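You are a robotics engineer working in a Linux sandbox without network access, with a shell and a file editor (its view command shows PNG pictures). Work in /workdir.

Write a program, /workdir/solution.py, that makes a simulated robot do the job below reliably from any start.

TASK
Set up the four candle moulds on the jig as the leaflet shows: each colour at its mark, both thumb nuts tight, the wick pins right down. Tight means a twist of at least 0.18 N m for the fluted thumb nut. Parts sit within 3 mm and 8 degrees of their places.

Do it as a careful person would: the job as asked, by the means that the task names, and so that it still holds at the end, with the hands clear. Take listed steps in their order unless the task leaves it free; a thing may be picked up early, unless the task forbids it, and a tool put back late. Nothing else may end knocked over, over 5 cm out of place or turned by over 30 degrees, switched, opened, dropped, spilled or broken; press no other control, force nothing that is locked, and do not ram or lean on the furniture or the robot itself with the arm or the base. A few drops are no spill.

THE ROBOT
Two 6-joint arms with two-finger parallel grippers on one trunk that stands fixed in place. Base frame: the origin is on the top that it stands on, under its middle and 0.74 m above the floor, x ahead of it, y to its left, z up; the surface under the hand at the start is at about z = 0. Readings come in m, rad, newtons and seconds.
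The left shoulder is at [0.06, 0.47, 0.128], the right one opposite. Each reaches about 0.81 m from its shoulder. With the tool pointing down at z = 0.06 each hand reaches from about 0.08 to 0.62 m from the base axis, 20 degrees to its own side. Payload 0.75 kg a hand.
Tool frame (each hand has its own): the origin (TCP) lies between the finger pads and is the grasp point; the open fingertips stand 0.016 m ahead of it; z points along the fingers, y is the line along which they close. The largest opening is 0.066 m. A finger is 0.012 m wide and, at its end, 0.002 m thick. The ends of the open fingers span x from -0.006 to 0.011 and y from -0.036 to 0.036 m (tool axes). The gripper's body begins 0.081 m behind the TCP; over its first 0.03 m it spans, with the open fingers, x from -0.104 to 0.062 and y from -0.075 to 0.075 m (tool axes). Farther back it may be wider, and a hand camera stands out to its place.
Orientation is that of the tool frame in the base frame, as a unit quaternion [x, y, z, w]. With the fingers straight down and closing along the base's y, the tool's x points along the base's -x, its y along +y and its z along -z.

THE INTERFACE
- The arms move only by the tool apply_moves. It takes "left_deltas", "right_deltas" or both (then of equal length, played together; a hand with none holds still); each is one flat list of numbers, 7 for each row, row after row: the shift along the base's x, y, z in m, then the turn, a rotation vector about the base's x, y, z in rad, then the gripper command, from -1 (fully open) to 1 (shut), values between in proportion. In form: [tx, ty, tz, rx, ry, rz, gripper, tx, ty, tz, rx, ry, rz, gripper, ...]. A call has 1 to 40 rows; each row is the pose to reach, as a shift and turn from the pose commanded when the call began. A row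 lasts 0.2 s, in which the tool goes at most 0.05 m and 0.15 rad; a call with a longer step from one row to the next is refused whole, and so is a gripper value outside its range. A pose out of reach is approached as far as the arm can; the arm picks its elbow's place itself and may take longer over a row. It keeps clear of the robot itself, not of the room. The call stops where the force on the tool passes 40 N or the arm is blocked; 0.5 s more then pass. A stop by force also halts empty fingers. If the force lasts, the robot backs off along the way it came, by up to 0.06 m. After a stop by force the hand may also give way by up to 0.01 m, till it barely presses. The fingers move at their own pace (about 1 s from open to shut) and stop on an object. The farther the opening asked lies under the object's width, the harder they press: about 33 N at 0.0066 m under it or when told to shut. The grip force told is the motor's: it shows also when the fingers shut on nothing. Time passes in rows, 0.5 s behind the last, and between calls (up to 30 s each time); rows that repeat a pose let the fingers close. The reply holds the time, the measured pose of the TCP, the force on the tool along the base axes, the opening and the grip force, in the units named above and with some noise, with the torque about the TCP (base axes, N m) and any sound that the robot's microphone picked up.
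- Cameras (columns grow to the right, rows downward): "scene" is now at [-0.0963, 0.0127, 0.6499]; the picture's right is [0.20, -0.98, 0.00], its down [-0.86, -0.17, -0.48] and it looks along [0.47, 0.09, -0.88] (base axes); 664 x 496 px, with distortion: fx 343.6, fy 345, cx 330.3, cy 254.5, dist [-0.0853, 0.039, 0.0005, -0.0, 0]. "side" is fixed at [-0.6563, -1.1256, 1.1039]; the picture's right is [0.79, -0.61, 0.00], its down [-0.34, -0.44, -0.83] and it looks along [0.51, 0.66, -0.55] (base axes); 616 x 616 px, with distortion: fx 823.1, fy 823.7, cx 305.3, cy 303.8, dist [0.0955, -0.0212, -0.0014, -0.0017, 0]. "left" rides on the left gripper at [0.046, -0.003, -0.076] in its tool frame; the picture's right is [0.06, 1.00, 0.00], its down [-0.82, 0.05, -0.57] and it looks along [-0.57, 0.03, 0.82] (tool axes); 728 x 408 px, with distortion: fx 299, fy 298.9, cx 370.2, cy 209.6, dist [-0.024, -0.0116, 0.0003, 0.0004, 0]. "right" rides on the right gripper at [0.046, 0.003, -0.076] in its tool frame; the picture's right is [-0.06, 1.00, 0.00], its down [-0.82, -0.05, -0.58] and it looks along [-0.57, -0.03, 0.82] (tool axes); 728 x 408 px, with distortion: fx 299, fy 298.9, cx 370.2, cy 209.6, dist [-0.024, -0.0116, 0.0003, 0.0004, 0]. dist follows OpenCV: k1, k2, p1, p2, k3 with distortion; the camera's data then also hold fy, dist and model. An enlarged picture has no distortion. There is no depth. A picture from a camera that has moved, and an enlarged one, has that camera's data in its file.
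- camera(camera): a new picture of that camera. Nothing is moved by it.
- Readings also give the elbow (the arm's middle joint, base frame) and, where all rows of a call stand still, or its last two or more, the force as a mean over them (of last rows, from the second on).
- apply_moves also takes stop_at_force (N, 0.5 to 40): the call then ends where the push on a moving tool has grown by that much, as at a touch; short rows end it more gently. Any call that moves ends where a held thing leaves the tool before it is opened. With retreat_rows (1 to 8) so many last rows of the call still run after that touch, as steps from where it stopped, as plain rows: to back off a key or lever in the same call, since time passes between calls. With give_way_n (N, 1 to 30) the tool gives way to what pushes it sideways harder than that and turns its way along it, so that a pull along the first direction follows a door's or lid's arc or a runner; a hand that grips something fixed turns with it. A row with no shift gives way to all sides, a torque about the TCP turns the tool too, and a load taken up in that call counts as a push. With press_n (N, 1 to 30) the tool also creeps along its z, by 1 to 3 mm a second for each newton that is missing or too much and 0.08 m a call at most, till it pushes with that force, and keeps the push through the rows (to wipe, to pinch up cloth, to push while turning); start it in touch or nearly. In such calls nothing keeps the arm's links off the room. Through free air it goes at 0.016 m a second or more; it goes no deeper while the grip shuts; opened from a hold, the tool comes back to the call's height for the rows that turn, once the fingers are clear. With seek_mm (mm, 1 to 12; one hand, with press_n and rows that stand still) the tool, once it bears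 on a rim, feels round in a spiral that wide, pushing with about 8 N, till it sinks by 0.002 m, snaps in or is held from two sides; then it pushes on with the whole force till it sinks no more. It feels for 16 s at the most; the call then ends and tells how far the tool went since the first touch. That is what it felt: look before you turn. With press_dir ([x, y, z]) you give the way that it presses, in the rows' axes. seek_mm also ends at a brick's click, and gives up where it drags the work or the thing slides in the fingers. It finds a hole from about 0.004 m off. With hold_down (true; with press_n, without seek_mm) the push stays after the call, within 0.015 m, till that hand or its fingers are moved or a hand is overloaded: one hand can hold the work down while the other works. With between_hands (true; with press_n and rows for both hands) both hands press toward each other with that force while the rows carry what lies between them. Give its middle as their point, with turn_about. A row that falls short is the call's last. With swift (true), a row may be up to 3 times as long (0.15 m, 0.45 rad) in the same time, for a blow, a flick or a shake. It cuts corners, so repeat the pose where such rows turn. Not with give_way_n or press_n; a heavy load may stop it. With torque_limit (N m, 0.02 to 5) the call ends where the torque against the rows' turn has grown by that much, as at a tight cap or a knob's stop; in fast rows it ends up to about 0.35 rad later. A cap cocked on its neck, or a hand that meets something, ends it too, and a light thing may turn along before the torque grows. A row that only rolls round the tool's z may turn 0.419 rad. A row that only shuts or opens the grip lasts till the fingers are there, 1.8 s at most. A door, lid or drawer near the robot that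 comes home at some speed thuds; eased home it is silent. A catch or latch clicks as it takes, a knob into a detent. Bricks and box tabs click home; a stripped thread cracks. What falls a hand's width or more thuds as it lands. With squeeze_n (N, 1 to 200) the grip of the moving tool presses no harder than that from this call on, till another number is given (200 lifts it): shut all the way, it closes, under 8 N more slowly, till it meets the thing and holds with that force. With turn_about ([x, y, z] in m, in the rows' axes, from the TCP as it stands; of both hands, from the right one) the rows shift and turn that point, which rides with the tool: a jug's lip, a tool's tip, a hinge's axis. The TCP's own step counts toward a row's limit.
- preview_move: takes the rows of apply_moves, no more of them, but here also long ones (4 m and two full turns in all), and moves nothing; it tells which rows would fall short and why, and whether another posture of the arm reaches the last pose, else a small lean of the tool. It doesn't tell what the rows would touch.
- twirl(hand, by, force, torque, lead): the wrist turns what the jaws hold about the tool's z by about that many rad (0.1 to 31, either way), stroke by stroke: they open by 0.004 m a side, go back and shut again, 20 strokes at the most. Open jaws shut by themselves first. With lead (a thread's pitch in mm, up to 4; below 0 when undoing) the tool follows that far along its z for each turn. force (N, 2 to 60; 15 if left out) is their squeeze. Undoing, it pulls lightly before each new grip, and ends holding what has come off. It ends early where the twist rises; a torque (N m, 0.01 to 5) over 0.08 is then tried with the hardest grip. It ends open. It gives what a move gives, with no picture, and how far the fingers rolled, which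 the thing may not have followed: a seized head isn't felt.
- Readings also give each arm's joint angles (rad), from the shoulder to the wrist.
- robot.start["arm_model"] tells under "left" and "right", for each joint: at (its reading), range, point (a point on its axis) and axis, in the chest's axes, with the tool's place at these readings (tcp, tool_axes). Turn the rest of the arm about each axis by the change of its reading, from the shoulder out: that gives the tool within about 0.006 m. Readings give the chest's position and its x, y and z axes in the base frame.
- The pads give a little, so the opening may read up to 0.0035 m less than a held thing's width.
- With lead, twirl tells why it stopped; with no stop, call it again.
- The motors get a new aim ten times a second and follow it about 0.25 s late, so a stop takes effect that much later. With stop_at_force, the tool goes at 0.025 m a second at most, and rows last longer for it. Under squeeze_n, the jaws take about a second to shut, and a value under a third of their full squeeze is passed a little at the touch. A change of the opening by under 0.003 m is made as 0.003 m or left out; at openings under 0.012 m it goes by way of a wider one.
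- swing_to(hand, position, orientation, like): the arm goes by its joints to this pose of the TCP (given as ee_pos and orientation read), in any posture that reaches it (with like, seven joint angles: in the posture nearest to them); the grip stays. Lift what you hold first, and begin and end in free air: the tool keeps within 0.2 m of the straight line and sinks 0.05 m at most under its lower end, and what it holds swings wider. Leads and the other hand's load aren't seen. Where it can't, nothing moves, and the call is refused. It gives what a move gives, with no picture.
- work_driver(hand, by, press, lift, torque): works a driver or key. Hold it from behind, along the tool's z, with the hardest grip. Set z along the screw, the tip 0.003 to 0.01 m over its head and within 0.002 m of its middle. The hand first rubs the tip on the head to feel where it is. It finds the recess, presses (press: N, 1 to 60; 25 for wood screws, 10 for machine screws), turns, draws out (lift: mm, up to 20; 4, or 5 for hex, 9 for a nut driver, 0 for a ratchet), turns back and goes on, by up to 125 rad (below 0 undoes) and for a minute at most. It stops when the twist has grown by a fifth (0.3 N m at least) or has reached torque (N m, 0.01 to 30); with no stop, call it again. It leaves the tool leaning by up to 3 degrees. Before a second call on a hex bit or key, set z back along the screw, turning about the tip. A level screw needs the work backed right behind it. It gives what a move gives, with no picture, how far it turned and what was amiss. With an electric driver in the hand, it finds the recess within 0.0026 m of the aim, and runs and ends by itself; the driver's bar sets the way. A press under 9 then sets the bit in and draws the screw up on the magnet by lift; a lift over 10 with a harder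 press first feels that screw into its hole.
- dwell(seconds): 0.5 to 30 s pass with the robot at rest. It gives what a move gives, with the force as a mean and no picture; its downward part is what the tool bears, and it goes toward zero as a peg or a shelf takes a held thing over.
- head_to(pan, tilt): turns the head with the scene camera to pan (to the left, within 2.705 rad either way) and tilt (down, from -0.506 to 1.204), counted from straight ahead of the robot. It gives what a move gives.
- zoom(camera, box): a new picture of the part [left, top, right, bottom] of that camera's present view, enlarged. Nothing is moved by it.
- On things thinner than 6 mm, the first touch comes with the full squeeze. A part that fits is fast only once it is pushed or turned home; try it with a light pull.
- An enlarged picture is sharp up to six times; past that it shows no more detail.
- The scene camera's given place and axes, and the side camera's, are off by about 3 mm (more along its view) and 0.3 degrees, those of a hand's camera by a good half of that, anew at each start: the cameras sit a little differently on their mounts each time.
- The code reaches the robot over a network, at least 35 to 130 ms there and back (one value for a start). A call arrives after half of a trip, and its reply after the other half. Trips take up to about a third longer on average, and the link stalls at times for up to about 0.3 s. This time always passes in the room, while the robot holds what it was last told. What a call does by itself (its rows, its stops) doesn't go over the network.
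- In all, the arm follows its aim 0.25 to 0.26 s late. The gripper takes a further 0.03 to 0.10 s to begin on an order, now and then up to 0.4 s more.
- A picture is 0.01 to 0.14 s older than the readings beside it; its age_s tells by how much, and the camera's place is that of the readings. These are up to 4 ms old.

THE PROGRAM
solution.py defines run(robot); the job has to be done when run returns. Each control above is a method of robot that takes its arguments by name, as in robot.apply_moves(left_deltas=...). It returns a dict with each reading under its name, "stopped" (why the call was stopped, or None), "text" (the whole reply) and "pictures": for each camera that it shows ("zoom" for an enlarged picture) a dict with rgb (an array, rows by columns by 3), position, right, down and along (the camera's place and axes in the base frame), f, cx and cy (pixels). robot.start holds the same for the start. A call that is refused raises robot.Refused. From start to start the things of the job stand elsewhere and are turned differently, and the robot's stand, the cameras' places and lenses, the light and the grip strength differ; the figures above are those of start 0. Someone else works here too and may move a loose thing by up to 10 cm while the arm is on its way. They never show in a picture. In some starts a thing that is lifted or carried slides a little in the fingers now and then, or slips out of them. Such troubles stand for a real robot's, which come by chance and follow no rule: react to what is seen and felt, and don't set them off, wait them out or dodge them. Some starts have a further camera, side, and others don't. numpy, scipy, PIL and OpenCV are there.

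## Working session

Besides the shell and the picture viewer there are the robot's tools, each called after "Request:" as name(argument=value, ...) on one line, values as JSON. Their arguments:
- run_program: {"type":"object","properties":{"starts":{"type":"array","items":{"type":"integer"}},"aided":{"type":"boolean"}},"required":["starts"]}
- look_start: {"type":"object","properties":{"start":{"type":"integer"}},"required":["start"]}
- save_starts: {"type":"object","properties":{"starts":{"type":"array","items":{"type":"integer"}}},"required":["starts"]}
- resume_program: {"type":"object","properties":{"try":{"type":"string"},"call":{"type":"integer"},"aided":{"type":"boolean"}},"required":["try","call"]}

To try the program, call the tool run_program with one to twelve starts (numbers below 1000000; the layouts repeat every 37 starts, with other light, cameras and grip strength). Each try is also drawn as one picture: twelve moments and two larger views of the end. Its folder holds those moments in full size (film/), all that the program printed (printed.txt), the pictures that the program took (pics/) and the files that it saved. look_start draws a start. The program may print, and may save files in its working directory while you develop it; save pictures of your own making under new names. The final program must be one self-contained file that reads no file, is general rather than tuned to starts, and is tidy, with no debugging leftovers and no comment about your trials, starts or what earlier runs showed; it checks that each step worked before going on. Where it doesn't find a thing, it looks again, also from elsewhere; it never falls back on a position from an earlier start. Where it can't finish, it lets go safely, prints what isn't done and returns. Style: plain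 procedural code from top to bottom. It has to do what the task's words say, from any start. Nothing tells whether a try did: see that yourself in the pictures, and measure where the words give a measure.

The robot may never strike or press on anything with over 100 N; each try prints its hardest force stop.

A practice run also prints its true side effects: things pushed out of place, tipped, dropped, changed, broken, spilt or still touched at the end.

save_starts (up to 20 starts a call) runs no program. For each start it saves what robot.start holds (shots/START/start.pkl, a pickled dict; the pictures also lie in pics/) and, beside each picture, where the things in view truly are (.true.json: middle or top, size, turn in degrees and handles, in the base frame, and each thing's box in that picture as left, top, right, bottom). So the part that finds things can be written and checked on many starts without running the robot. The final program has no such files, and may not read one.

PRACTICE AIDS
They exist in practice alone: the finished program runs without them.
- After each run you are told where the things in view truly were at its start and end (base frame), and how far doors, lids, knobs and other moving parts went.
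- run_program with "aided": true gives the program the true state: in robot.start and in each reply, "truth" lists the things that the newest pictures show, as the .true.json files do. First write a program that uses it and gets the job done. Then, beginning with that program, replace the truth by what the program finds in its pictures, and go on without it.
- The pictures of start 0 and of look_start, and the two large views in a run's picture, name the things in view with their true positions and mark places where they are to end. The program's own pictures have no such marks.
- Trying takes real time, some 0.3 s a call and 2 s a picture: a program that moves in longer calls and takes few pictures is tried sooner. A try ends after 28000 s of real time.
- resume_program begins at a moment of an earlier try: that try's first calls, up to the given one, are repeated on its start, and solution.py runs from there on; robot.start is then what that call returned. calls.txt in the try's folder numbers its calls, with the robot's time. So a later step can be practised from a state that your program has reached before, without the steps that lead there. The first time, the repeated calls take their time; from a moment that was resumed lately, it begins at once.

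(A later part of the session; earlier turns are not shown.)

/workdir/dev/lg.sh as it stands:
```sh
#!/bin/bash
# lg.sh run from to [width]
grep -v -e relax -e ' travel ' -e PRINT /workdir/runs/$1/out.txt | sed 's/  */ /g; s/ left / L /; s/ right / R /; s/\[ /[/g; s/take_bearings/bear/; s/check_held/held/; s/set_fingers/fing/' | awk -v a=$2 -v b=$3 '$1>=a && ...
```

```bash
cd /workdir/dev; bash lg.sh 025_start117 860 1140 190 | grep -v -E " bear | step |look_down_on|follow_shaft" | head -150
```

```text
861 1356 find_nut 0.91/4 [-0.0 0.4 4.9] yaw 12.3 lean 0.1
862 1357 glide L moved [-0.71 -1.3 -0.2] off [0. -0.4 0.1 -0.1 -0.0 -0.1] F [0.4, 0.0, 3.5] w 40.6
864 1360 fing L 0.00 w 28.6 N 12.9 moved [0.1 0.0 -0.0 -0.1 0.0 -0.0]
867 1365 spin_nut False 0.40 L q5 2.7 lag 1.4 twist 0.0 F [0.9, -0.4, 6.3] w 28.6 N 12.6 moved [1.1 1.1 -2.8 ]
869 1367 fing L 41.00 w 40.6 N 0.1 moved [-0.0 -0.0 0. 0.0 -0.0 -0.5]
872 1371 find_nut 0.93/4 [-0.0 0.4 3.9] yaw 13.4 lean 0.2
873 1372 glide L moved [-1.17 0.3 2.0] off [0.0 0.6 0.6 0.1 0.1 0.0] F [-6.8, 5.9, -3.0] w 40.6
875 1375 fing L 0.00 w 28.6 N 12.6 moved [-0.1 0.0 0.1 0.0 0.0 -0.1]
878 1380 spin_nut False 0.40 L q5 2.7 lag 0.6 twist 0.0 F [3.2, -2.6, 13.7] w 28.6 N 13.1 moved [-0.0 0.2 -1.4]
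880 1382 fing L 41.00 w 40.6 N 0.0 moved [0.1 0.2 -0.0 0.0 -0.0 -0.0]
883 1386 find_nut 0.91/4 [-0.1 0.4 2.8] yaw 13.7 lean 0.1
884 1387 glide L moved [-0.04 -1.4 -0.2] off [-0.0 -0.5 0.0 -0.1 0.0 0.0] F [-8.0, 6.1, -2.9] w 40.6
886 1390 fing L 0.00 w 28.6 N 12.3 moved [0.2 0.1 0.0 -0.1 0.0 -0.0]
889 1396 spin_nut False 0.40 L q5 2.7 lag 1.4 twist 0.0 F [1.5, -1.0, 6.0] w 28.6 N 12.6 moved [0.8 1.0 -2.5]
891 1398 fing L 41.00 w 40.6 N 0.0 moved [0.4 0.2 -0.1 0. -0.1 0.1]
894 1402 find_nut 0.85/4 [-0.1 0.4 1.8 ] yaw 13.0 lean 0.2
895 1403 glide L moved [-0.25 0.1 0.7] off [0.3 0.3 -0.7 -0.0 -0.0 0.0] F [-6.6, 6.1, -3.2] w 40.6
897 1406 fing L 0.00 w 28.6 N 12.5 moved [0.0 -1.0 -0.1 -0.2 -0.0 -0.1]
900 1418 spin_nut False 0.13 L q5 2.7 lag 1.1 twist 0.0 F [1.9, -0.4, 3.9] w 28.6 N 12.8 moved [0.6 0.1 -3.6]
902 1420 fing L 41.00 w 40.6 N 0.1 moved [-0.0 -0.0 0.0 -0.0 0.0 -0.2 ]
905 1424 find_nut 0.87/4 [-0.1 0.4 0.7 ] yaw 14.7 lean 0.2
906 1425 glide L moved [-1.38 0.2 3.2] off [-0.7 0.2 0. -0.1 -0.0 0.2] F [0.0, -0.5, -7.9] w 40.6
908 1428 fing L 0.00 w 28.6 N 12.4 moved [0.3 -0.2 0.3 -0.1 -0.0 -0.1]
910 1431 spin_nut True 0.13 L q5 -1.3 lag 0.0 twist -0.1 F [-2.6, -0.9, 0.7] w 28.8 N 13.6 moved [-1.7 -1.6 -1.2]
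912 1433 fing L 41.00 w 40.6 N 0.0 moved [0.6 0.6 0.2 0.1 -0.2 0.8 ]
913 1434 glide L moved [3.22 1.1 32.3] off [1.3 0.3 6.3 -0.5 -0.9 0.6] F [0.1, -1.2, -6.9] w 40.6
914 1435 regain_command L True [0.2 -0.18 0.4 0.0 -0.1 0.0]
916 1437 find_nut 0.89/4 [-0.1 0.4 0.3] yaw 14.5 lean 0.1
917 1439 glide L moved [-3.15 -1.5 -31.7] off [-1.5 -0.8 0.5 -0.1 -0.2 -0.2] F [0.9, 0.4, 5.8] w 40.6
918 1440 glide L moved [0.37 0.4 4.7] off [-1.1 -0.3 0.2 0.1 0.1 -0.3] F [-3.7, 2.8, -5.7] w 40.6
919 1441 glide L moved [1.05 1.2 -4.7] off [-0.0 0.8 0.5 -0.0 -0.0 0.1] F [0.5, -0.5, 4.5] w 40.6
921 1443 fing L 0.00 w 28.3 N 33.0 moved [-0.1 0.0 -0.2 -0.0 -0.0 0.0]
925 1448 tighten_nut 0.31 moved [-0.1 0.1 -0.3 -0.0 0.0 -2.4]
927 1449 fing L 41.00 w 41.3 N 0.1 moved [-0.0 -0.0 0.0 -0.0 0.0 -0.1]
928 1451 glide L moved [0.71 -0.7 25.5] off [0.4 0.2 0.9 -0.0 -0.1 -0.0] F [1.0, 0.1, -8.2] w 41.3
929 1451 find_nut 0.88/4 [-0.2 0.4 0.6] yaw 12.3 lean 0.1
929 1451 sits True
929 1451 ===== nut -> R nut L 8.23 tilt -32.0 cant 0.0 head 99.6 40.8 at [493.9 -19.4 0. ] to [291.8 118.5 111. ]
932 1457 measure L nut 0.87/1 arm [0.6 -0.4 0.1 0.2 0.1 -0.2] part [494.2 -20.3 -0.1] 7.7 0.2
933 1459 glide L moved [2.49 -18.8 -32.4 ] off [-1.1 -0.9 -1.3 0.1 -0.0 -0.1] F [-13.5, 12.4, 2.2] w 41.3
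934 1459 measure L nut 0.14/1 arm [0. -0.0 -0.0 -0. 0. -0. ] part [494.2 -20.3 -0.1] 7.7 0.2
934 1459 TROUBLE Trouble('the nut is not where it was')
948 1470 survey missing []
948 1470 ===== nut -> table R 11.15 tilt -8.0 cant 0.0 head -175.6 40.8 at [488.9 -73.8 0. ] to [115. 0. 0.]
952 1484 measure R nut 0.97/1 arm [1.0 -0.1 0.9 0.0 -0.1 0.0] part [487.6 -74.0 0.6] 95.4 0.1
953 1485 glide R moved [3.24 2.0 -59.7] off [-1.4 0.7 -1.2 0.0 0.1 0.0] F [2.0, 1.6, 3.9] w 40.3
954 1485 measure R nut 0.76/1 arm [0.0 -0. 1.5 0.0 0.0 0.0] part [487.1 -73.7 0.5] 94.8 0.1
955 1487 glide R moved [3.34 2.6 -5.3] off [-0.2 2.7 14.2 0.8 -0.8 0.1] F [0.6, 2.3, 18.8] w 40.3
956 1488 glide R moved [-1.15 -2.8 -0.4] off [0.0 0.0 3.8 0.0 -0.0 -0.0] F [-13.7, -12.0, 0.3] w 40.3
957 1489 glide R moved [0.7 1.64 0.3 ] off [-0.6 1.5 14.0 0.7 -0.5 0.0] F [-0.4, 2.1, 17.4] w 40.3
958 1490 glide R moved [-0.9 -2.03 -0.3] off [-0.1 -0.3 3.7 0.0 -0.1 -0.0] F [-12.7, -12.0, 1.0] w 40.3
959 1491 glide R moved [1.92 2.3 0.4] off [0.3 1.8 14.1 1. -0.7 0.0] F [-4.2, -1.8, 15.7] w 40.3
960 1492 glide R moved [-1.1 -2.04 -0.2] off [0.6 -0.0 3.9 0.2 -0.1 -0.0] F [-11.9, -10.6, 1.7] w 40.3
961 1493 glide R moved [1.29 1.6 0.0] off [0.5 1.4 13.8 0.7 -0.6 0.0] F [6.3, 9.1, 19.4] w 40.3
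963 1495 fing R 44.30 w 44.4 N 0.0 moved [-0.9 -0.0 0.4 0.2 0.1 -0.0]
964 1497 glide R moved [-11.88 -3.3 72.1] off [-0.8 -1.2 -0.3 -0.2 0.3 -0.0] F [1.9, 1.2, -5.5] w 44.4
964 1497 TROUBLE Trouble('the fingers have not closed on the nut')
966 1500 regain_command R True [-0.11 0.0 -0.3 -0.0 0.0 0.0]
979 1509 survey missing ['nut']
999 1534 fit_anyhow nut 0.79 point [490.6 -74.0 8. ] [487.2 -74.5 7.0] lean 1.8 low -1.2
999 1534 examine nut [493.41 -74.5 5. ] [487.2 -74.5 7.9 ] lean 0.0 low -0.2
999 1534 hunt nut False [487.29 -74.5 7.9 ] lean 0.0 low -0.2
999 1534 ===== nut -> R nut right 14.95 tilt -24.0 cant 0.0 head -49.4 40.8 at [487.2 -74.5 0. ] to [291.8 118.5 111. ]
1001 1541 measure R nut 0.97/1 arm [0.0 -0.5 0.2 -0.0 -0.0 -0.0] part [487.3 -74.2 -0.2] -139.0 0.0
1002 1543 glide R moved [-7.72 12.4 -30.5] off [-0.2 -0.4 -1.2 -0.0 -0.2 0.1] F [-19.9, -13.0, -0.4] w 40.8
1003 1543 measure R nut 0.87/1 arm [-0.0 -0.0 0.1 -0. -0. 0.0] part [487.6 -74.1 -0.4] -140.4 0.0
1004 1544 glide R moved [-6.26 6.7 -15.9] off [-1.1 -0.2 2.5 -0.1 0.0 0.2] F [8.0, 4.6, -3.8] w 40.8
1005 1545 glide R moved [4.31 -2.2 9.1 ] off [0.6 0.7 2.5 0.0 -0.2 -0.1] F [-7.7, -5.3, -2.3] w 40.8
1006 1546 glide R moved [-4.38 2.3 -13.6] off [-1.1 -0.0 -1.9 -0.0 0.0 0.1 ] F [2.4, 2.1, 4.0] w 40.8
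1007 1547 glide R moved [5.15 -1.9 17.2] off [1.4 1.1 6.1 0.0 -0.4 0.0] F [-14.1, -9.4, -2.1] w 40.8
1008 1548 glide R moved [-5.15 2.4 -16.5] off [-1.1 0.5 -1.2 -0.0 0.1 -0. ] F [3.0, 1.8, 2.7] w 40.8
1009 1549 glide R moved [4.05 -2.0 12.4 ] off [0.3 1.5 1.9 -0.0 -0.2 0.0] F [-0.9, 0.0, -5.4] w 40.8
1010 1550 glide R moved [-3.27 2.3 -10.9] off [-0.3 0.8 0.2 -0.0 0.1 -0.1] F [2.1, 1.7, 3.6] w 40.8
1012 1552 fing R 0.00 w 28.6 N 32.6 moved [0.4 0.1 0.2 -0.1 -0.0 0.0]
1014 1553 held R 0.91/1 change [-0.3 -0.3 1.1 -0.1 -0.6 0.7 ] foot [-3.8 -0.3 21.7] axis [23.8 0.1 -52.1]
1016 1558 held R 0.87/1 change [0.5 0.2 0.3 0.8 1.1 0.3] foot [-3.3 -0.0 22.1 ] axis [22.7 1.0 -52.5]
1016 1558 look_ahead R nut held off [-0.39 1.5 49.1 2.2 0.0 0.2]
1017 1560 bring_over 6.70 tool [292.1 112.9 132.3] tilt -24.5 head -89.6 q [1.1 0.7 0.7 0.2 1.2 2.6]
1018 1560 held R 0.77/1 change [0.1 -0.1 -0.0 0.3 0.4 0.0] foot [-3.1 -0.2 22.0] axis [22.4 1.4 -52.7]
1018 1560 look_ahead R nut held off [0.34 1.4 31.5 1.6 -0.2 0.0]
1019 1561 glide R moved [0.73 -1.2 -6.5] off [0.9 -0.4 -3.1 -0.2 -0.1 -0.0] F [-9.8, -21.2, -6.8] w 28.3
1020 1561 held R 0.83/1 change [0.0 -0.1 -0.1 0.2 0.1 0.1 ] foot [-3.1 -0.3 21.9] axis [22.3 1.7 -52.7]
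1020 1561 look_ahead R nut held off [1.35 -0.5 24.7 -0.1 0.1 0.0]
1021 1562 glide R moved [-0.78 0.4 -5.8] off [0.6 -0.0 -3.5 -0.3 0.2 -0.0] F [11.7, 23.3, 4.8] w 28.3
1022 1563 glide R moved [-1.88 -4.0 4.2] off [-1.0 -1.7 -4.8 -0.5 0.3 0.0] F [3.1, 7.3, -3.0] w 28.3
1023 1564 glide R moved [2.3 4.06 -1.7] off [1.0 -0.0 -1. 0.0 -0.0 -0.0] F [-8.9, -18.4, -5.1] w 28.3
1024 1565 glide R moved [-1.63 -2.6 5. ] off [-0.4 -0.3 -1.5 -0.4 0.1 0.2 ] F [2.9, 8.7, -3.4] w 28.3
1025 1566 glide R moved [1.13 1.3 -6.9] off [0.5 -1.3 -2.9 -0.1 0.1 -0.1] F [-1.5, -5.4, 1.1] w 28.3
1026 1567 glide R moved [-0.22 -1.3 4.9] off [0.5 -0.3 -3.5 -0.3 0.1 -0.0] F [0.8, 3.3, -6.4] w 28.3
1027 1568 glide R moved [0.18 3.8 0.4] off [0.5 1.1 2.4 0.6 -0.1 -0.0] F [0.9, 0.0, 4.3] w 28.3
1028 1570 glide R moved [-0.75 -0.5 -7.4] off [-0.2 0.6 5.5 0.7 -0.0 -0.1] F [11.0, 25.2, 6.0] w 28.3
1029 1570 held R 0.85/1 change [0.1 -0.0 -0.2 -0. 0.3 -0.0] foot [-2.9 -0.3 21.7] axis [22.0 1.7 -52.8]
1029 1570 look_ahead R nut held off [-0.44 0.7 18.5 0.9 0.0 -0.1]
1029 1570 enter False
1031 1571 held R 0.84/1 change [-0.9 -0. 1.6 -0.2 1.3 0.6] foot [-3.9 -0.3 23.3] axis [20.7 1.7 -53.3]
1031 1571 look_ahead R nut held off [0.08 1.0 33.3 2.3 -0.0 -0.6]
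1031 1571 glide raised Trouble('the R arm does not reach that far')
1031 1571 enter raised Trouble('the R arm does not reach that far')
1031 1571 TROUBLE Trouble('the R arm does not reach that far')
1032 1571 held R 0.84/1 change [0.0 0.0 0.2 -0.2 0.7 0.2] foot [-3.8 -0.3 23.6] axis [20.1 1.5 -53.6]
1035 1579 held R 0.93/1 change [0.4 -0.0 1.0 0.0 1.1 -0.5 ] foot [-3.4 -0.4 24.7 ] axis [19.0 1.4 -54.0]
1035 1579 look_ahead R nut held off [-192.1 -164.13 54.7 -0.9 1.0 0.8]
1036 1582 bring_over 1.33 tool [102.4 -41.0 23.4] tilt -20.5 head 62.1 q [1.3 0.5 1.4 0.1 1.4 0.3 ]
1037 1582 held R 0.96/1 change [0.1 -0.0 0.6 0.0 1.4 -0.2] foot [-3.3 -0.4 25.3] axis [17.7 1.4 -54.4]
1038 1584 glide R moved [0.19 0.3 -20.3] off [-0.0 0.2 2.4 -0.5 0.2 -0.0] F [1.1, 5.9, 11.9] w 28.3
1040 1586 fing R 41.30 w 41.3 N 0.1 moved [-0.0 0.5 -0.0 0.1 -0. -0.0]
1054 1594 survey missing []
1054 1594 ===== nut -> R nut L 0.14 tilt -0.0 cant 0.0 head -60.0 40.8 at [99.8 -44.9 -0. ] to [291.8 118.5 111. ]
1057 1605 measure L nut 0.84/1 arm [-0.0 -0.0 0. -0. 0.0 -0.0] part [100.0 -45. -0.0] -149.8 0.0
1058 1606 glide L moved [2.19 1.7 -33.5] off [0.2 0.6 0.4 -0.1 0.1 -0.3] F [-0.5, -2.6, 5.4] w 41.3
1059 1606 measure L nut 0.79/1 arm [0.0 0.0 0.0 0.0 -0.0 -0. ] part [99.7 -45.1 -0.0] -148.8 0.0
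1060 1608 glide L moved [-0.61 -1.0 -20.3 ] off [-0.0 -0.3 -1.2 -0.2 0.1 -0.4 ] F [1.6, -3.1, 4.4] w 41.3
1061 1609 glide L moved [0.4 1.82 9.8 ] off [0.3 1.5 -1.4 0.1 0.0 -0.0] F [1.3, -0.1, -6.1] w 41.3
1062 1610 glide L moved [-1.66 -0.3 -10.2] off [-1.3 1.1 -1.7 0.0 -0.0 0.4] F [0.7, -2.6, 4.5] w 41.3
1063 1611 glide L moved [0.86 -0.9 10.3] off [-0.4 0.2 -1.3 0.3 0.0 -0.0] F [-0.5, 0.2, -7.6] w 41.3
1064 1612 glide L moved [0.32 -0.5 -9.7] off [-0.1 -0.3 -1.0 0.2 -0.0 -0.1] F [0.3, -2.5, 4.7] w 41.3
1066 1614 fing L 0.00 w 28.3 N 33.0 moved [-0.1 -0.2 -0.1 -0.0 0.0 0.0]
1068 1614 held L 0.88/1 change [-0.1 0.0 -0.0 0.4 -0.0 -0.2] foot [1.6 0.0 17.6] axis [0.1 0.4 -57.3 ]
1070 1619 held L 0.81/1 change [0.6 -0.1 -0.5 0.9 4.4 0.2] foot [2.3 -0.1 17.1] axis [-4.2 1.3 -57.1]
1070 1619 look_ahead R nut held off [-2.46 2.4 54.1 4.6 0.5 -0.3]
1071 1621 bring_over 0.09 tool [291.6 116.7 128.6] tilt -0.1 head -90.6 q [-0.9 0.1 1.5 -0.0 1.3 0.6]
1072 1621 held L 0.78/1 change [0.5 -0.0 -0.4 -0.1 1. 0.2] foot [2.8 -0.1 16.7 ] axis [-5.2 1.1 -57.0]
1072 1621 look_ahead R nut held off [0.09 0.7 33.8 1.5 0.0 -0.5]
1073 1622 glide L moved [-0.31 0. -5.3] off [-0.2 0.3 0.5 0.1 0.0 -0.0] F [7.0, -12.1, 1.6] w 28.3
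1074 1622 held L 0.84/1 change [-0.0 -0.0 0.1 0.5 -0.0 -0.2] foot [2.8 -0.1 16.9 ] axis [-5.2 1.7 -57.0]
1074 1622 look_ahead R nut held off [-0.16 0.3 28.1 0.1 0.6 0.1]
1075 1623 glide L moved [-0.23 -0.8 -4.4] off [-0.1 -0.5 1.1 -0.1 0.1 0.2] F [3.6, -4.1, 3.2] w 28.3
1076 1624 glide L moved [-0.44 -2.1 -6.2] off [-0.6 -2.6 5.4 -0.7 -0.4 -0.2] F [2.9, -6.9, 15.7] w 28.3
1077 1624 held L 0.88/1 change [1.0 -0.0 -1.4 -0.1 9.8 0.4] foot [3.8 -0.2 15.4] axis [-14.9 1.5 -55.2]
1077 1624 look_ahead R nut held off [-0.75 -1.9 18.4 9.1 -0.7 -0.3]
1077 1624 enter False
1079 1626 held L 0.86/1 change [0.4 0.0 -0.3 -0.1 1.5 -0.0] foot [4.3 -0.1 15.1] axis [-16.4 1.4 -54.8]
1079 1626 look_ahead R nut held off [-0.89 -0.7 38.7 10.8 -0.8 -0.0]
1081 1628 held L 0.85/1 change [0.0 0.0 0.0 -0.1 0.2 -0.0] foot [4.3 -0.1 15.1] axis [-16.7 1.2 -54.7]
1081 1628 look_ahead R nut held off [0.52 1.8 53.5 0.3 0.0 0.4 ]
1082 1629 bring_over 1.01 tool [291.6 118.7 126.7] tilt 16.7 head -90.3 q [-0.9 0.0 1.7 -0.1 1.1 0.7]
1083 1629 held L 0.91/1 change [0.1 0.0 -0.2 -0.0 0.1 -0. ] foot [4.4 -0.1 14.9] axis [-16.8 1.2 -54.7]
1083 1629 look_ahead R nut held off [-0.48 0.5 36.4 0.1 -0.1 -0.2]
1084 1631 glide L moved [-0.05 -0.0 -8.9] off [-0.5 0.3 -0.5 0.1 -0.1 -0.2] F [0.1, -0.3, 4.4] w 28.3
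1085 1631 held L 0.89/1 change [-0.0 -0.0 -0. 0.0 -0.0 -0.0] foot [4.4 -0.1 14.9] axis [-16.8 1.3 -54.7]
1085 1631 look_ahead R nut held off [-0.64 0.2 27.5 0.0 -0.0 -0.2]
1086 1632 glide L moved [0.95 -0.1 -5.4] off [0.3 0.0 -0.3 0.0 -0.1 -0.0] F [0.5, -1.6, 4.8] w 28.3
1087 1633 glide L moved [-0.9 -1.35 -4.8] off [-0.6 -1.3 5.2 -0.7 -0.2 -0.1 ] F [-0.4, -0.8, 14.5] w 28.3
1088 1633 held L 0.92/3 change [1.5 -0.0 -2.0 0.1 12.5 0.0] foot [5.9 -0.1 12.8] axis [-28.3 1.4 -49.8 ]
1088 1633 look_ahead R nut held off [-0.54 0.7 18.7 11.7 -0.1 0.1]
1088 1633 enter False
1090 1635 held L 0.91/1 change [0.0 -0. 0.1 0.0 0.5 0.0] foot [6.0 -0.1 13.0] axis [-28.8 1.4 -49.5]
1090 1635 look_ahead R nut held off [-0.92 1.3 37.5 12.6 0.1 0.2]
1092 1638 held L 0.90/1 change [-0.1 0.0 0.2 -0.1 -0.1 0.1] foot [5.8 -0.1 13.3] axis [-28.6 1.2 -49.5]
1092 1638 look_ahead R nut held off [0.7 0.29 53.9 0.2 -0.2 -0.2]
```

```bash
cd /workdir; ls; ls dev | head -100; wc -l src/*; ls runs 2>/dev/null | tail -30
```

```text
__pycache__
dev
mont.py
pics
runs
shots
solution.py
src
start0
a1.py
a2.py
all.pkl
build.py
c1.py
c2.py
cam.py
ch21.py
ch22.py
ch23.py
ch24.py
ch25.py
ch26.py
dbg.py
e1.py
e10.py
e11.py
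e2.py
e3.py
e4.py
e5.py
e6.py
e7.py
e8.py
e9.py
f1.py
fake.py
g1.py
g2.py
g3.py
g4.py
geo.py
geo2.py
h1.pkl
h1.py
h2.py
inj.py
j1.py
j2.py
j3.py
j4.py
j5.py
jig.pkl
kin.py
ld.py
lg.sh
lint.py
mkstate.py
mos.py
n1.py
n2.py
n3.py
n4.py
n5.py
n6.py
n7.py
n8.py
n9.py
off.py
p1.py
p2.py
p5.py
p6.py
p7.pkl
p7.py
p8.py
p9.py
q1.py
q2.py
q3.py
q4.py
q5.py
q6.py
q7.py
q8.py
q9.py
r1.py
r2.py
r3.py
rec.py
res.py
s1.py
s2.py
src_025
st.py
sub.py
t1.py
tr.py
tr.sh
v1.py
vol.npz
xlib.py
xmove.py
z1.py
z10.py
z11.py
z12.py
z2.py
z3.py
z4.py
    93 src/a_base.py
    84 src/b_model.py
    75 src/c_parts.py
   197 src/d_fit.py
   276 src/e_arm.py
   107 src/f_hand.py
   239 src/g_find.py
   223 src/h_survey.py
   252 src/i_plan.py
   578 src/j_steps.py
   197 src/k_hunt.py
    72 src/l_main.py
  2393 total
022_start49
022_start50
022_start54
022_start55
022_start56
023_start41
023_start42
023_start44
023_start45
023_start48
023_start51
023_start52
023_start53
023_start55
023_start76
023_start84
023_start86
024_start86
025_start111
025_start112
025_start114
025_start117
025_start120
025_start121
025_start124
025_start125
025_start127
025_start128
025_start129
025_start130
```

```bash
cd /workdir; cat src/a_base.py src/b_model.py src/c_parts.py src/d_fit.py
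```

```text
"""Sets up the four candle moulds on the jig in the leaflet's order: seals, tubes, caps, bars, nuts, wick pins.

Every part is found in the head camera, measured again in the hand camera before it is gripped, and steered
onto its place by fitting wire models of the jig and of the held part to the hand camera's pictures.
Lengths are in metres and angles in radians; a pose is a 4 x 4 matrix in the base frame.
"""
import functools
import itertools

import cv2
import numpy as np
from scipy.spatial import ConvexHull, cKDTree
from scipy.spatial.transform import Rotation

MM = 0.001
DEG = np.pi / 180


# ---------------------------------------------------------------- poses

def rot_z(a):
    return np.array([[np.cos(a), -np.sin(a), 0], [np.sin(a), np.cos(a), 0], [0, 0, 1.0]])


def rot_y(a):
    return np.array([[np.cos(a), 0, np.sin(a)], [0, 1.0, 0], [-np.sin(a), 0, np.cos(a)]])


def rot_of(vector):
    return cv2.Rodrigues(np.array(vector, float))[0]


def vec_of(R):
    return Rotation.from_matrix(R).as_rotvec()


def make_pose(p, R=None):
    T = np.eye(4)
    T[:3, 3] = p
    if R is not None:
        T[:3, :3] = R
    return T


def inverse(T):
    return make_pose(-T[:3, :3].T @ T[:3, 3], T[:3, :3].T)


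def carry(T, points):
    return np.asarray(points) @ T[:3, :3].T + T[:3, 3]


def shifted(T, d):
    return make_pose(T[:3, 3] + d, T[:3, :3])


def spun(T, a):
    """The pose turned about its own z."""
    return T @ make_pose([0, 0, 0], rot_z(a))


def nudged(T, x, pivot=None):
    """The pose turned by x[3:] about the pivot (its own origin if none is given) and shifted by x[:3]."""
    pivot = T[:3, 3] if pivot is None else pivot
    R = rot_of(x[3:])
    return make_pose(pivot + R @ (T[:3, 3] - pivot) + x[:3], R @ T[:3, :3])


def gap(A, B):
    """The shift and turn that take pose B to pose A."""
    return np.r_[A[:3, 3] - B[:3, 3], vec_of(A[:3, :3] @ B[:3, :3].T)]


def yaw_of(T):
    return np.arctan2(T[1, 0] - T[0, 1], T[0, 0] + T[1, 1])


def lean_of(T):
    return np.arccos(np.clip(T[2, 2], -1, 1))


def stands(T):
    return lean_of(T) < 8 * DEG


def wrap(a, period=2 * np.pi):
    return (a + period / 2) % period - period / 2


def length(v):
    return np.linalg.norm(v, axis=-1)


# ---------------------------------------------------------------- wire models (built in mm, kept in m)

def new_model():
    return {"points": np.zeros((0, 3)), "tangents": np.zeros((0, 3)), "barrels": [], "solids": [], "black": False}


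def add_line(model, a, b, count=None):
    a, b = np.array(a, float), np.array(b, float)
    count = count or max(2, int(length(b - a) / 2.17))
    s = (np.arange(count)[:, None] + 0.75) / (count + 0.5)
    model["points"] = np.vstack([model["points"], (a + s * (b - a)) * MM])
    model["tangents"] = np.vstack([model["tangents"], np.tile((b - a) / length(b - a), (count, 1))])


def corners(sides, half, z, at=(0, 0)):
    """Corners of a rectangle (half is a pair) or of a regular polygon that has a flat toward x."""
    if np.ndim(half):
        xy = np.array([[1, 1], [-1, 1], [-1, -1], [1, -1]]) * np.array(half, float)
    else:
        a = (np.arange(sides) + 0.5) * 2 * np.pi / sides
        xy = np.c_[np.cos(a), np.sin(a)] * half / np.cos(np.pi / sides)
    return np.c_[xy + at, np.full(len(xy), float(z))]


def add_rim(model, sides, half, z, at=(0, 0)):
    """A level outline; no sides means a circle."""
    if sides:
        c = corners(sides, half, z, at)
        for a, b in zip(c, np.roll(c, -1, 0)):
            add_line(model, a, b)
        return
    count = 56 if half > 10.2 else 24
    a = np.arange(count) * 2 * np.pi / count
    ring = np.c_[at[0] + half * np.cos(a), at[1] + half * np.sin(a), np.full(count, z)]
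    model["points"] = np.vstack([model["points"], ring * MM])
    model["tangents"] = np.vstack([model["tangents"], np.c_[-np.sin(a), np.cos(a), 0 * a]])


def add_flanks(model, sides, half, z0, z1, at=(0, 0)):
    """The upright edges of a prism, or the two outlines of a cylinder."""
    if not sides:
        model["barrels"].append(np.array([at[0], at[1], half, z0, z1]) * MM)
        return
    for a, b in zip(corners(sides, half, z0, at), corners(sides, half, z1, at)):
        add_line(model, a, b)


def walls(sides, half, at, grow):
    """The upright planes of a prism as rows (normal, offset), moved outward by grow."""
    count = sides or 24
    a = np.arange(count) * 2 * np.pi / count
    normals = np.c_[np.cos(a), np.sin(a), 0 * a]
    reach = np.tile(half, 2) if np.ndim(half) else half * (1 if sides or grow > 0 else np.cos(np.pi / count))
    return np.c_[normals, (reach + grow + normals[:, :2] @ at) * MM]


def add_solid(model, sides, half, z0, z1, at=(0, 0), bore=0, bore_sides=None):
    """A prism that hides what lies behind it."""
    planes = np.vstack([walls(sides, half, at, -0.1), [0, 0, 1, (z1 - 0.1) * MM], [0, 0, -1, -(z0 + 0.1) * MM]])
    hole = walls(sides if bore_sides is None else bore_sides, bore, at, 0.1) if bore else None
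    model["solids"].append((planes, hole))


def add_prism(model, sides, half, z0, z1, at=(0, 0), bore=0):
    add_solid(model, sides, half, z0, z1, at, bore)
    add_flanks(model, sides, half, z0, z1, at)
    for z in (z0, z1):
        add_rim(model, sides, half, z, at)
        if bore:
            add_rim(model, sides, bore, z, at)


def add_model(model, other, pose):
    """Joins another model to this one, at a pose that keeps it upright."""
    def moved(planes):
        normals = planes[:, :3] @ pose[:3, :3].T
        return np.c_[normals, planes[:, 3] + normals @ pose[:3, 3]]

    model["points"] = np.vstack([model["points"], carry(pose, other["points"])])
    model["tangents"] = np.vstack([model["tangents"], other["tangents"] @ pose[:3, :3].T])
    model["barrels"] += [np.r_[carry(pose, [x, y, 0])[:2], r, z0, z1] for x, y, r, z0, z1 in other["barrels"]]
    model["solids"] += [(moved(planes), None if hole is None else moved(hole)) for planes, hole in other["solids"]]


# ---------------------------------------------------------------- the kit (mm)

COLOURS = ("pink", "teal", "yellow", "purple")
SIDES = dict(zip(COLOURS, (0, 4, 6, 8)))
BORE = dict(zip(COLOURS, (18.95, 16.0, 18.0, 18.5)))
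STATION_Y = dict(zip(COLOURS, (128, 38, -38, -128)))
STUD_Y = (83, -83)
PLATE_TOP, SPIGOT_TOP, STUD_TOP = 16, 34, 130
SEAT_Z = {"seal": 16, "tube": 24, "cap": 87, "bar": 101, "nut": 111, "pin": 22}
HEIGHT = {"seal": 8, "tube": 70, "cap": 23, "bar": 10, "nut": 16, "pin": 108}
REVERSIBLE = ("seal", "tube", "bar")
RACK_TOP, RACK_PITCH, PIN_FOOT = 40, 40, 4.5


def jig_model():
    model = new_model()
    add_solid(model, 4, (43.5, 168.5), 0, PLATE_TOP)
    add_rim(model, 4, (44.4, 169.4), PLATE_TOP - 0.4)
    for colour in COLOURS:
        sides, half, at = SIDES[colour], BORE[colour] - 0.5, (0, STATION_Y[colour])
        spigot = new_model()
        add_prism(spigot, sides, half, PLATE_TOP, SPIGOT_TOP - 2)
        add_solid(spigot, sides, half - 2, PLATE_TOP, SPIGOT_TOP, bore=6.4)
        add_rim(spigot, sides, half - 2, SPIGOT_TOP)
        add_rim(spigot, sides, 6.4, SPIGOT_TOP)
        add_model(model, spigot, make_pose([0, at[1] * MM, 0], rot_z(90 * DEG)))
        add_rim(model, 4, (4, 15), PLATE_TOP + 0.2, (-38.1, at[1]))
    for y in STUD_Y:
        add_solid(model, 0, 3.8, PLATE_TOP, STUD_TOP - 1, (0, y))
        add_flanks(model, 0, 3.8, PLATE_TOP, STUD_TOP - 1.5, (0, y))
        add_rim(model, 0, 3.6, STUD_TOP - 0.6, (0, y))
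        add_rim(model, 0, 3.8, PLATE_TOP, (0, y))
    return model


def part_model(kind, colour=None):
    """A part with its origin in the middle of its foot."""
    model, sides, bore = new_model(), SIDES.get(colour), BORE.get(colour)
    if kind == "seal":
        add_prism(model, sides, bore + 7.9, 0.4, 7.6, bore=bore + 0.15)
    elif kind == "tube":
        add_prism(model, sides, bore + 3.3, 0.4, 69.6, bore=bore - 0.15)
    elif kind == "cap":
        add_solid(model, sides, bore + 4.9, 6.6, 13.6, bore=bore - 4.6)
        add_flanks(model, sides, bore + 4.9, 6.6, 13.6)
        for half, z in ((bore + 4.9, 6.6), (bore + 4.9, 13.6), (bore - 4.6, 13.6)):
            add_rim(model, sides, half, z)
        add_solid(model, sides, bore - 0.6, 0.4, 6.6, bore=bore - 4.6)
        for half in (bore - 0.8, bore - 4.6):
            add_rim(model, sides, half, 0.3)
        add_solid(model, 0, 6.2, 0, 22.4)
        add_flanks(model, 0, 6.25, 13.6, 22)
        add_rim(model, 0, 6.25, 22.5)
        add_rim(model, 0, 3.8, 22.9)
    elif kind == "bar":
        add_prism(model, 4, (57.9, 10), 0.4, 9.9)
        for x, radius in ((-45, 6.85), (0, 4.4), (45, 6.85)):
            for z in (0.4, 9.9):
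                add_rim(model, 0, radius, z, (x, 0))
    elif kind == "nut":
        add_prism(model, 12, 14.4, 5.8, 15.3)
        add_rim(model, 0, 4.2, 15.6)
        add_prism(model, 0, 8.8, 0.3, 5.8)
        add_rim(model, 0, 4.2, 0.2)
    else:
        model["black"] = True
        add_prism(model, 0, 8.8, 91, 106)
        add_rim(model, 0, 6.95, 108.2)
        add_solid(model, 0, 1.95, 2.5, 91)
        add_flanks(model, 0, 1.95, 2.5, 91)
        add_solid(model, 0, 1.2, 0.2, 2.5)
        add_rim(model, 0, 1.2, 0.2)
    return model


# ---------------------------------------------------------------- pictures and model fitting

def make_view(picture, pose=None):
    """A picture with its lens and its camera's pose, which is the one read unless another is given."""
    u, _, vt = np.linalg.svd(np.c_[picture["right"], picture["down"], picture["along"]])
    read = make_pose(picture["position"], u @ vt)
    return {"rgb": np.asarray(picture["rgb"], np.float32), "read": read, "pose": read if pose is None else pose,
            "f": np.array([picture["f"], picture.get("fy", picture["f"])]),
            "centre": np.array([picture["cx"], picture["cy"]]),
            "dist": np.array(picture.get("dist", np.zeros(5)), float), "cache": {}}


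def project(view, points):
    """Pixels of points of the base frame; those behind the camera land far outside the picture."""
    local = carry(inverse(view["pose"]), points)
    xy = local[..., :2] / np.maximum(local[..., 2:], 1e-4)
    x, y = xy[..., 0], xy[..., 1]
    r2 = np.minimum(x * x + y * y, 3.0)
    k1, k2, p1, p2 = view["dist"][:4]
    s = 1 + k1 * r2 + k2 * r2 * r2
    bent = np.stack([x * s + 2 * p1 * x * y + p2 * (r2 + 2 * x * x), y * s + p1 * (r2 + 2 * y * y) + 2 * p2 * x * y], -1)
    return bent * view["f"] + view["centre"]


def onto_level(view, pixels, z):
    """Where the rays through these pixels meet the level z."""
    K = np.array([[view["f"][0], 0, view["centre"][0]], [0, view["f"][1], view["centre"][1]], [0, 0, 1]])
    xy = cv2.undistortPoints(np.array(pixels, float).reshape(-1, 1, 2), K, view["dist"])[:, 0]
    rays = np.c_[xy, np.ones(len(xy))] @ view["pose"][:3, :3].T
    eye = view["pose"][:3, 3]
    return eye + rays * (z - eye[2]) / np.minimum(rays[:, 2:], -1e-3)


def in_frame(view, pixels, margin=3):
    size = np.array(view["rgb"].shape[1::-1])
    return ((pixels > margin) & (pixels < size - 1 - margin)).all(-1)


def span_inside(planes, points, rays):
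    """The stretch of each ray (0 at its point, 1 at the eye) that lies inside a convex body."""
    rate = rays @ planes[:, :3].T
    t = (planes[:, 3] - points @ planes[:, :3].T) / np.where(np.abs(rate) < 1e-12, 1e-12, rate)
    return np.where(rate < -1e-12, t, -9).max(1), np.where(rate >= -1e-12, t, 9).min(1)


def unhidden(eye, points, bodies):
    """Which points the eye sees past the bodies, each a (model, pose)."""
    seen = np.ones(len(points), bool)
    for model, pose in bodies:
        back = inverse(pose)
        for planes, hole in model["solids"]:
            index = np.flatnonzero(seen)
            local = carry(back, points[index])
            rays = carry(back, eye) - local
            first, last = span_inside(planes, local, rays)
            first = np.maximum(first, 0)
            blocked = (first < last) & (last < 1)
            if hole is not None and blocked.any():
                into, out = span_inside(hole, local, rays)
                blocked &= (into > first) | (out < last)
            seen[index[blocked]] = False
    return seen


def outline(model, pose, eye):
    """Points and tangents of a model's edges in the base frame, with its cylinders' outlines as the eye sees them."""
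    points, tangents = [model["points"]], [model["tangents"]]
    local = carry(inverse(pose), eye)
    for x, y, r, z0, z1 in model["barrels"]:
        toward = np.arctan2(local[1] - y, local[0] - x)
        spread = np.arccos(min(1, r / max(1e-6, np.hypot(local[0] - x, local[1] - y))))
        count = max(2, int((z1 - z0) / (2.17 * MM)))
        z = z0 + (z1 - z0) * (np.arange(count) + 0.75) / (count + 0.5)
        for a in (toward - spread, toward + spread):
            points.append(np.c_[np.full(count, x + r * np.cos(a)), np.full(count, y + r * np.sin(a)), z])
            tangents.append(np.tile([0, 0, 1.0], (count, 1)))
    return carry(pose, np.vstack(points)), np.vstack(tangents) @ pose[:3, :3].T


def showing(model, pose, eye):
    """The edges that make a step in a picture: of a black thing, only those that have no more of it behind them."""
    points, tangents = outline(model, pose, eye)
    shows = unhidden(eye, 2 * points - eye, [(model, pose)] if model["black"] else [])
    return points[shows], tangents[shows]


def edges_in_view(view, bodies, others=()):
    """The visible edge points of the bodies: in space, in pixels, and their normals in the picture."""
    eye = view["pose"][:3, 3]
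    points, tangents = map(np.vstack, zip(*(showing(model, pose, eye) for model, pose in bodies)))
    index = np.flatnonzero(in_frame(view, project(view, points)))
    index = index[unhidden(eye, points[index], list(bodies) + list(others))]
    points = points[index]
    pixels = project(view, points)
    along = project(view, points + 1e-4 * tangents[index]) - pixels
    along /= length(along)[:, None] + 1e-12
    return points, pixels, np.c_[-along[:, 1], along[:, 0]]


def smoothed(view, sigma):
    if sigma not in view["cache"]:
        view["cache"][sigma] = cv2.GaussianBlur(40 * np.log(view["rgb"] + 40), (0, 0), sigma)
    return view["cache"][sigma]


def sample(image, pixels):
    return cv2.remap(image, pixels.astype(np.float32), None, cv2.INTER_LINEAR, borderMode=cv2.BORDER_REPLICATE)


def edge_peaks(view, pixels, normals, reach):
    """Across each edge point, the places (px) and the strengths of the colour steps within reach."""
    offsets = np.arange(-np.ceil(reach) - 2, np.ceil(reach) + 2.5)
    across = pixels[:, None] + offsets[None, :, None] * normals[:, None]
    along = np.c_[normals[:, 1], -normals[:, 0]][:, None]
    profile = sum(sample(smoothed(view, 0.8), across + k * along) for k in (-2, -1, 0, 1, 2)) / 5
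    step = length(profile[:, 2:] - profile[:, :-2]) / 2
    a, b, c = step[:, :-2], step[:, 1:-1], step[:, 2:]
    peak = (b >= a) & (b > c)
    place = offsets[2:-2] + np.where(peak, 0.5 * (a - c) / np.minimum(a - 2 * b + c, -1e-6), 0)
    return place, np.where(peak, b * b / (b * b + 1.2 ** 2), 0)


def pixel_rates(view, points, normals, pivot):
    """How far each edge point moves along its normal (px) for each shift of its body and turn about the pivot."""
    here = project(view, points)
    rate = np.stack([((project(view, points + 1e-5 * e) - here) * normals).sum(1) for e in np.eye(3)], 1) / 1e-5
    return np.c_[rate, np.cross(points - pivot, rate)]


def fit_edges(views, bodies, spread, others=(), pivot=None, reaches=(8, 4, 2), expected=None):
    """Moves the bodies as one until their edges lie on the pictures' edges.

    spread gives how far they may be off (shift, then turn about the pivot) from where they are, or from where the
    motion expected puts them. Returns the motion, the share of edge points that found an edge, and the covariance.
    """
    pivot = bodies[0][1][:3, 3] if pivot is None else pivot
    prior = np.diag(1 / np.square(spread)) if np.ndim(spread) == 1 else np.linalg.inv(spread)
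    anchor = make_pose(pivot) if expected is None else expected @ make_pose(pivot)
    motion, share, weight = np.eye(4), 0.0, prior
    for reach in reaches:
        moved = [(model, motion @ pose) for model, pose in bodies]
        found = [edges_in_view(view, moved, others) for view in views]
        found = [(view,) + f for view, f in zip(views, found) if len(f[0]) > 3]
        if not found:
            return motion, 0.0, np.linalg.inv(prior)
        centre = carry(motion, pivot)
        J = np.vstack([pixel_rates(view, points, normals, centre) for view, points, _, normals in found])
        peaks = [edge_peaks(view, pixels, normals, reach) for view, _, pixels, normals in found]
        place, strength = np.vstack([p[0] for p in peaks]), np.vstack([p[1] for p in peaks])
        off, x = gap(motion @ make_pose(pivot), anchor), np.zeros(6)
        for width in np.geomspace(reach / 2, max(0.6, reach / 5), 6):
            fit = strength * np.exp(-0.5 * np.square((place - (J @ x)[:, None]) / width))
            w = fit.sum(1) / (fit.sum(1) + 0.25) / max(1.0, width) ** 2 / 4
            aim = (fit * place).sum(1) / (fit.sum(1) + 1e-9)
            weight = J.T @ (J * w[:, None]) + prior
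            x = np.linalg.solve(weight, J.T @ (w * aim) - prior @ off)
        share = np.mean(((np.abs(place - (J @ x)[:, None]) < 1.2) * strength).max(1) > 0.25)
        motion = nudged(motion, x, centre)
    return motion, share, np.linalg.inv(weight)


def evidence(view, body, others=()):
    """How much of a body's edges (px) lies on clear edges of the picture, less half of what does not."""
    _, pixels, normals = edges_in_view(view, [body], others)
    if len(pixels) < 4:
        return 0.0
    stretch = np.minimum(cKDTree(pixels).query(pixels, 2)[0][:, 1], 8)
    place, strength = edge_peaks(view, pixels, normals, 2)
    return float(stretch @ (1.5 * (np.exp(-0.5 * np.square(place / 1.2)) * strength).max(1) - 0.5))


def edge_energy(view, sigma, faint=False):
    """For each pixel, its colour gradient as a doubled-angle vector that saturates at clear edges, or at all above the grain."""
    if (sigma, faint) not in view["cache"]:
        image = smoothed(view, sigma)
        gx, gy = cv2.Sobel(image, -1, 1, 0, scale=sigma / 8), cv2.Sobel(image, -1, 0, 1, scale=sigma / 8)
        xx, yy, xy = (gx * gx).sum(2), (gy * gy).sum(2), (gx * gy).sum(2)
        least = 15 * np.median(xx + yy) + 1e-3 if faint else 2.5 ** 2
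        view["cache"][sigma, faint] = np.dstack([xx - yy, 2 * xy]) / (xx + yy + least)[..., None]
    return view["cache"][sigma, faint]


def doubled(normals):
    return np.stack([normals[..., 0] ** 2 - normals[..., 1] ** 2, 2 * normals[..., 0] * normals[..., 1]], -1).astype(np.float32)


def best_shift(view, pixels, normals, reach, sigma):
    """The shift in the picture (px, up to reach) that lays these edge points best on edges, and how well."""
    energy = np.pad(edge_energy(view, sigma), ((reach, reach), (reach, reach), (0, 0)))
    stride, size = max(1, int(sigma)), 2 * reach + 1
    score = np.zeros(energy[:size:stride, :size:stride, 0].shape, np.float32)
    for (u, v), d in zip(np.rint(pixels).astype(int), doubled(normals)):
        score += np.maximum(energy[v:v + size:stride, u:u + size:stride] @ d, 0)
    row, column = np.unravel_index(score.argmax(), score.shape)
    return np.array([column, row]) * stride - reach, score.max() / max(len(pixels), 20)
```

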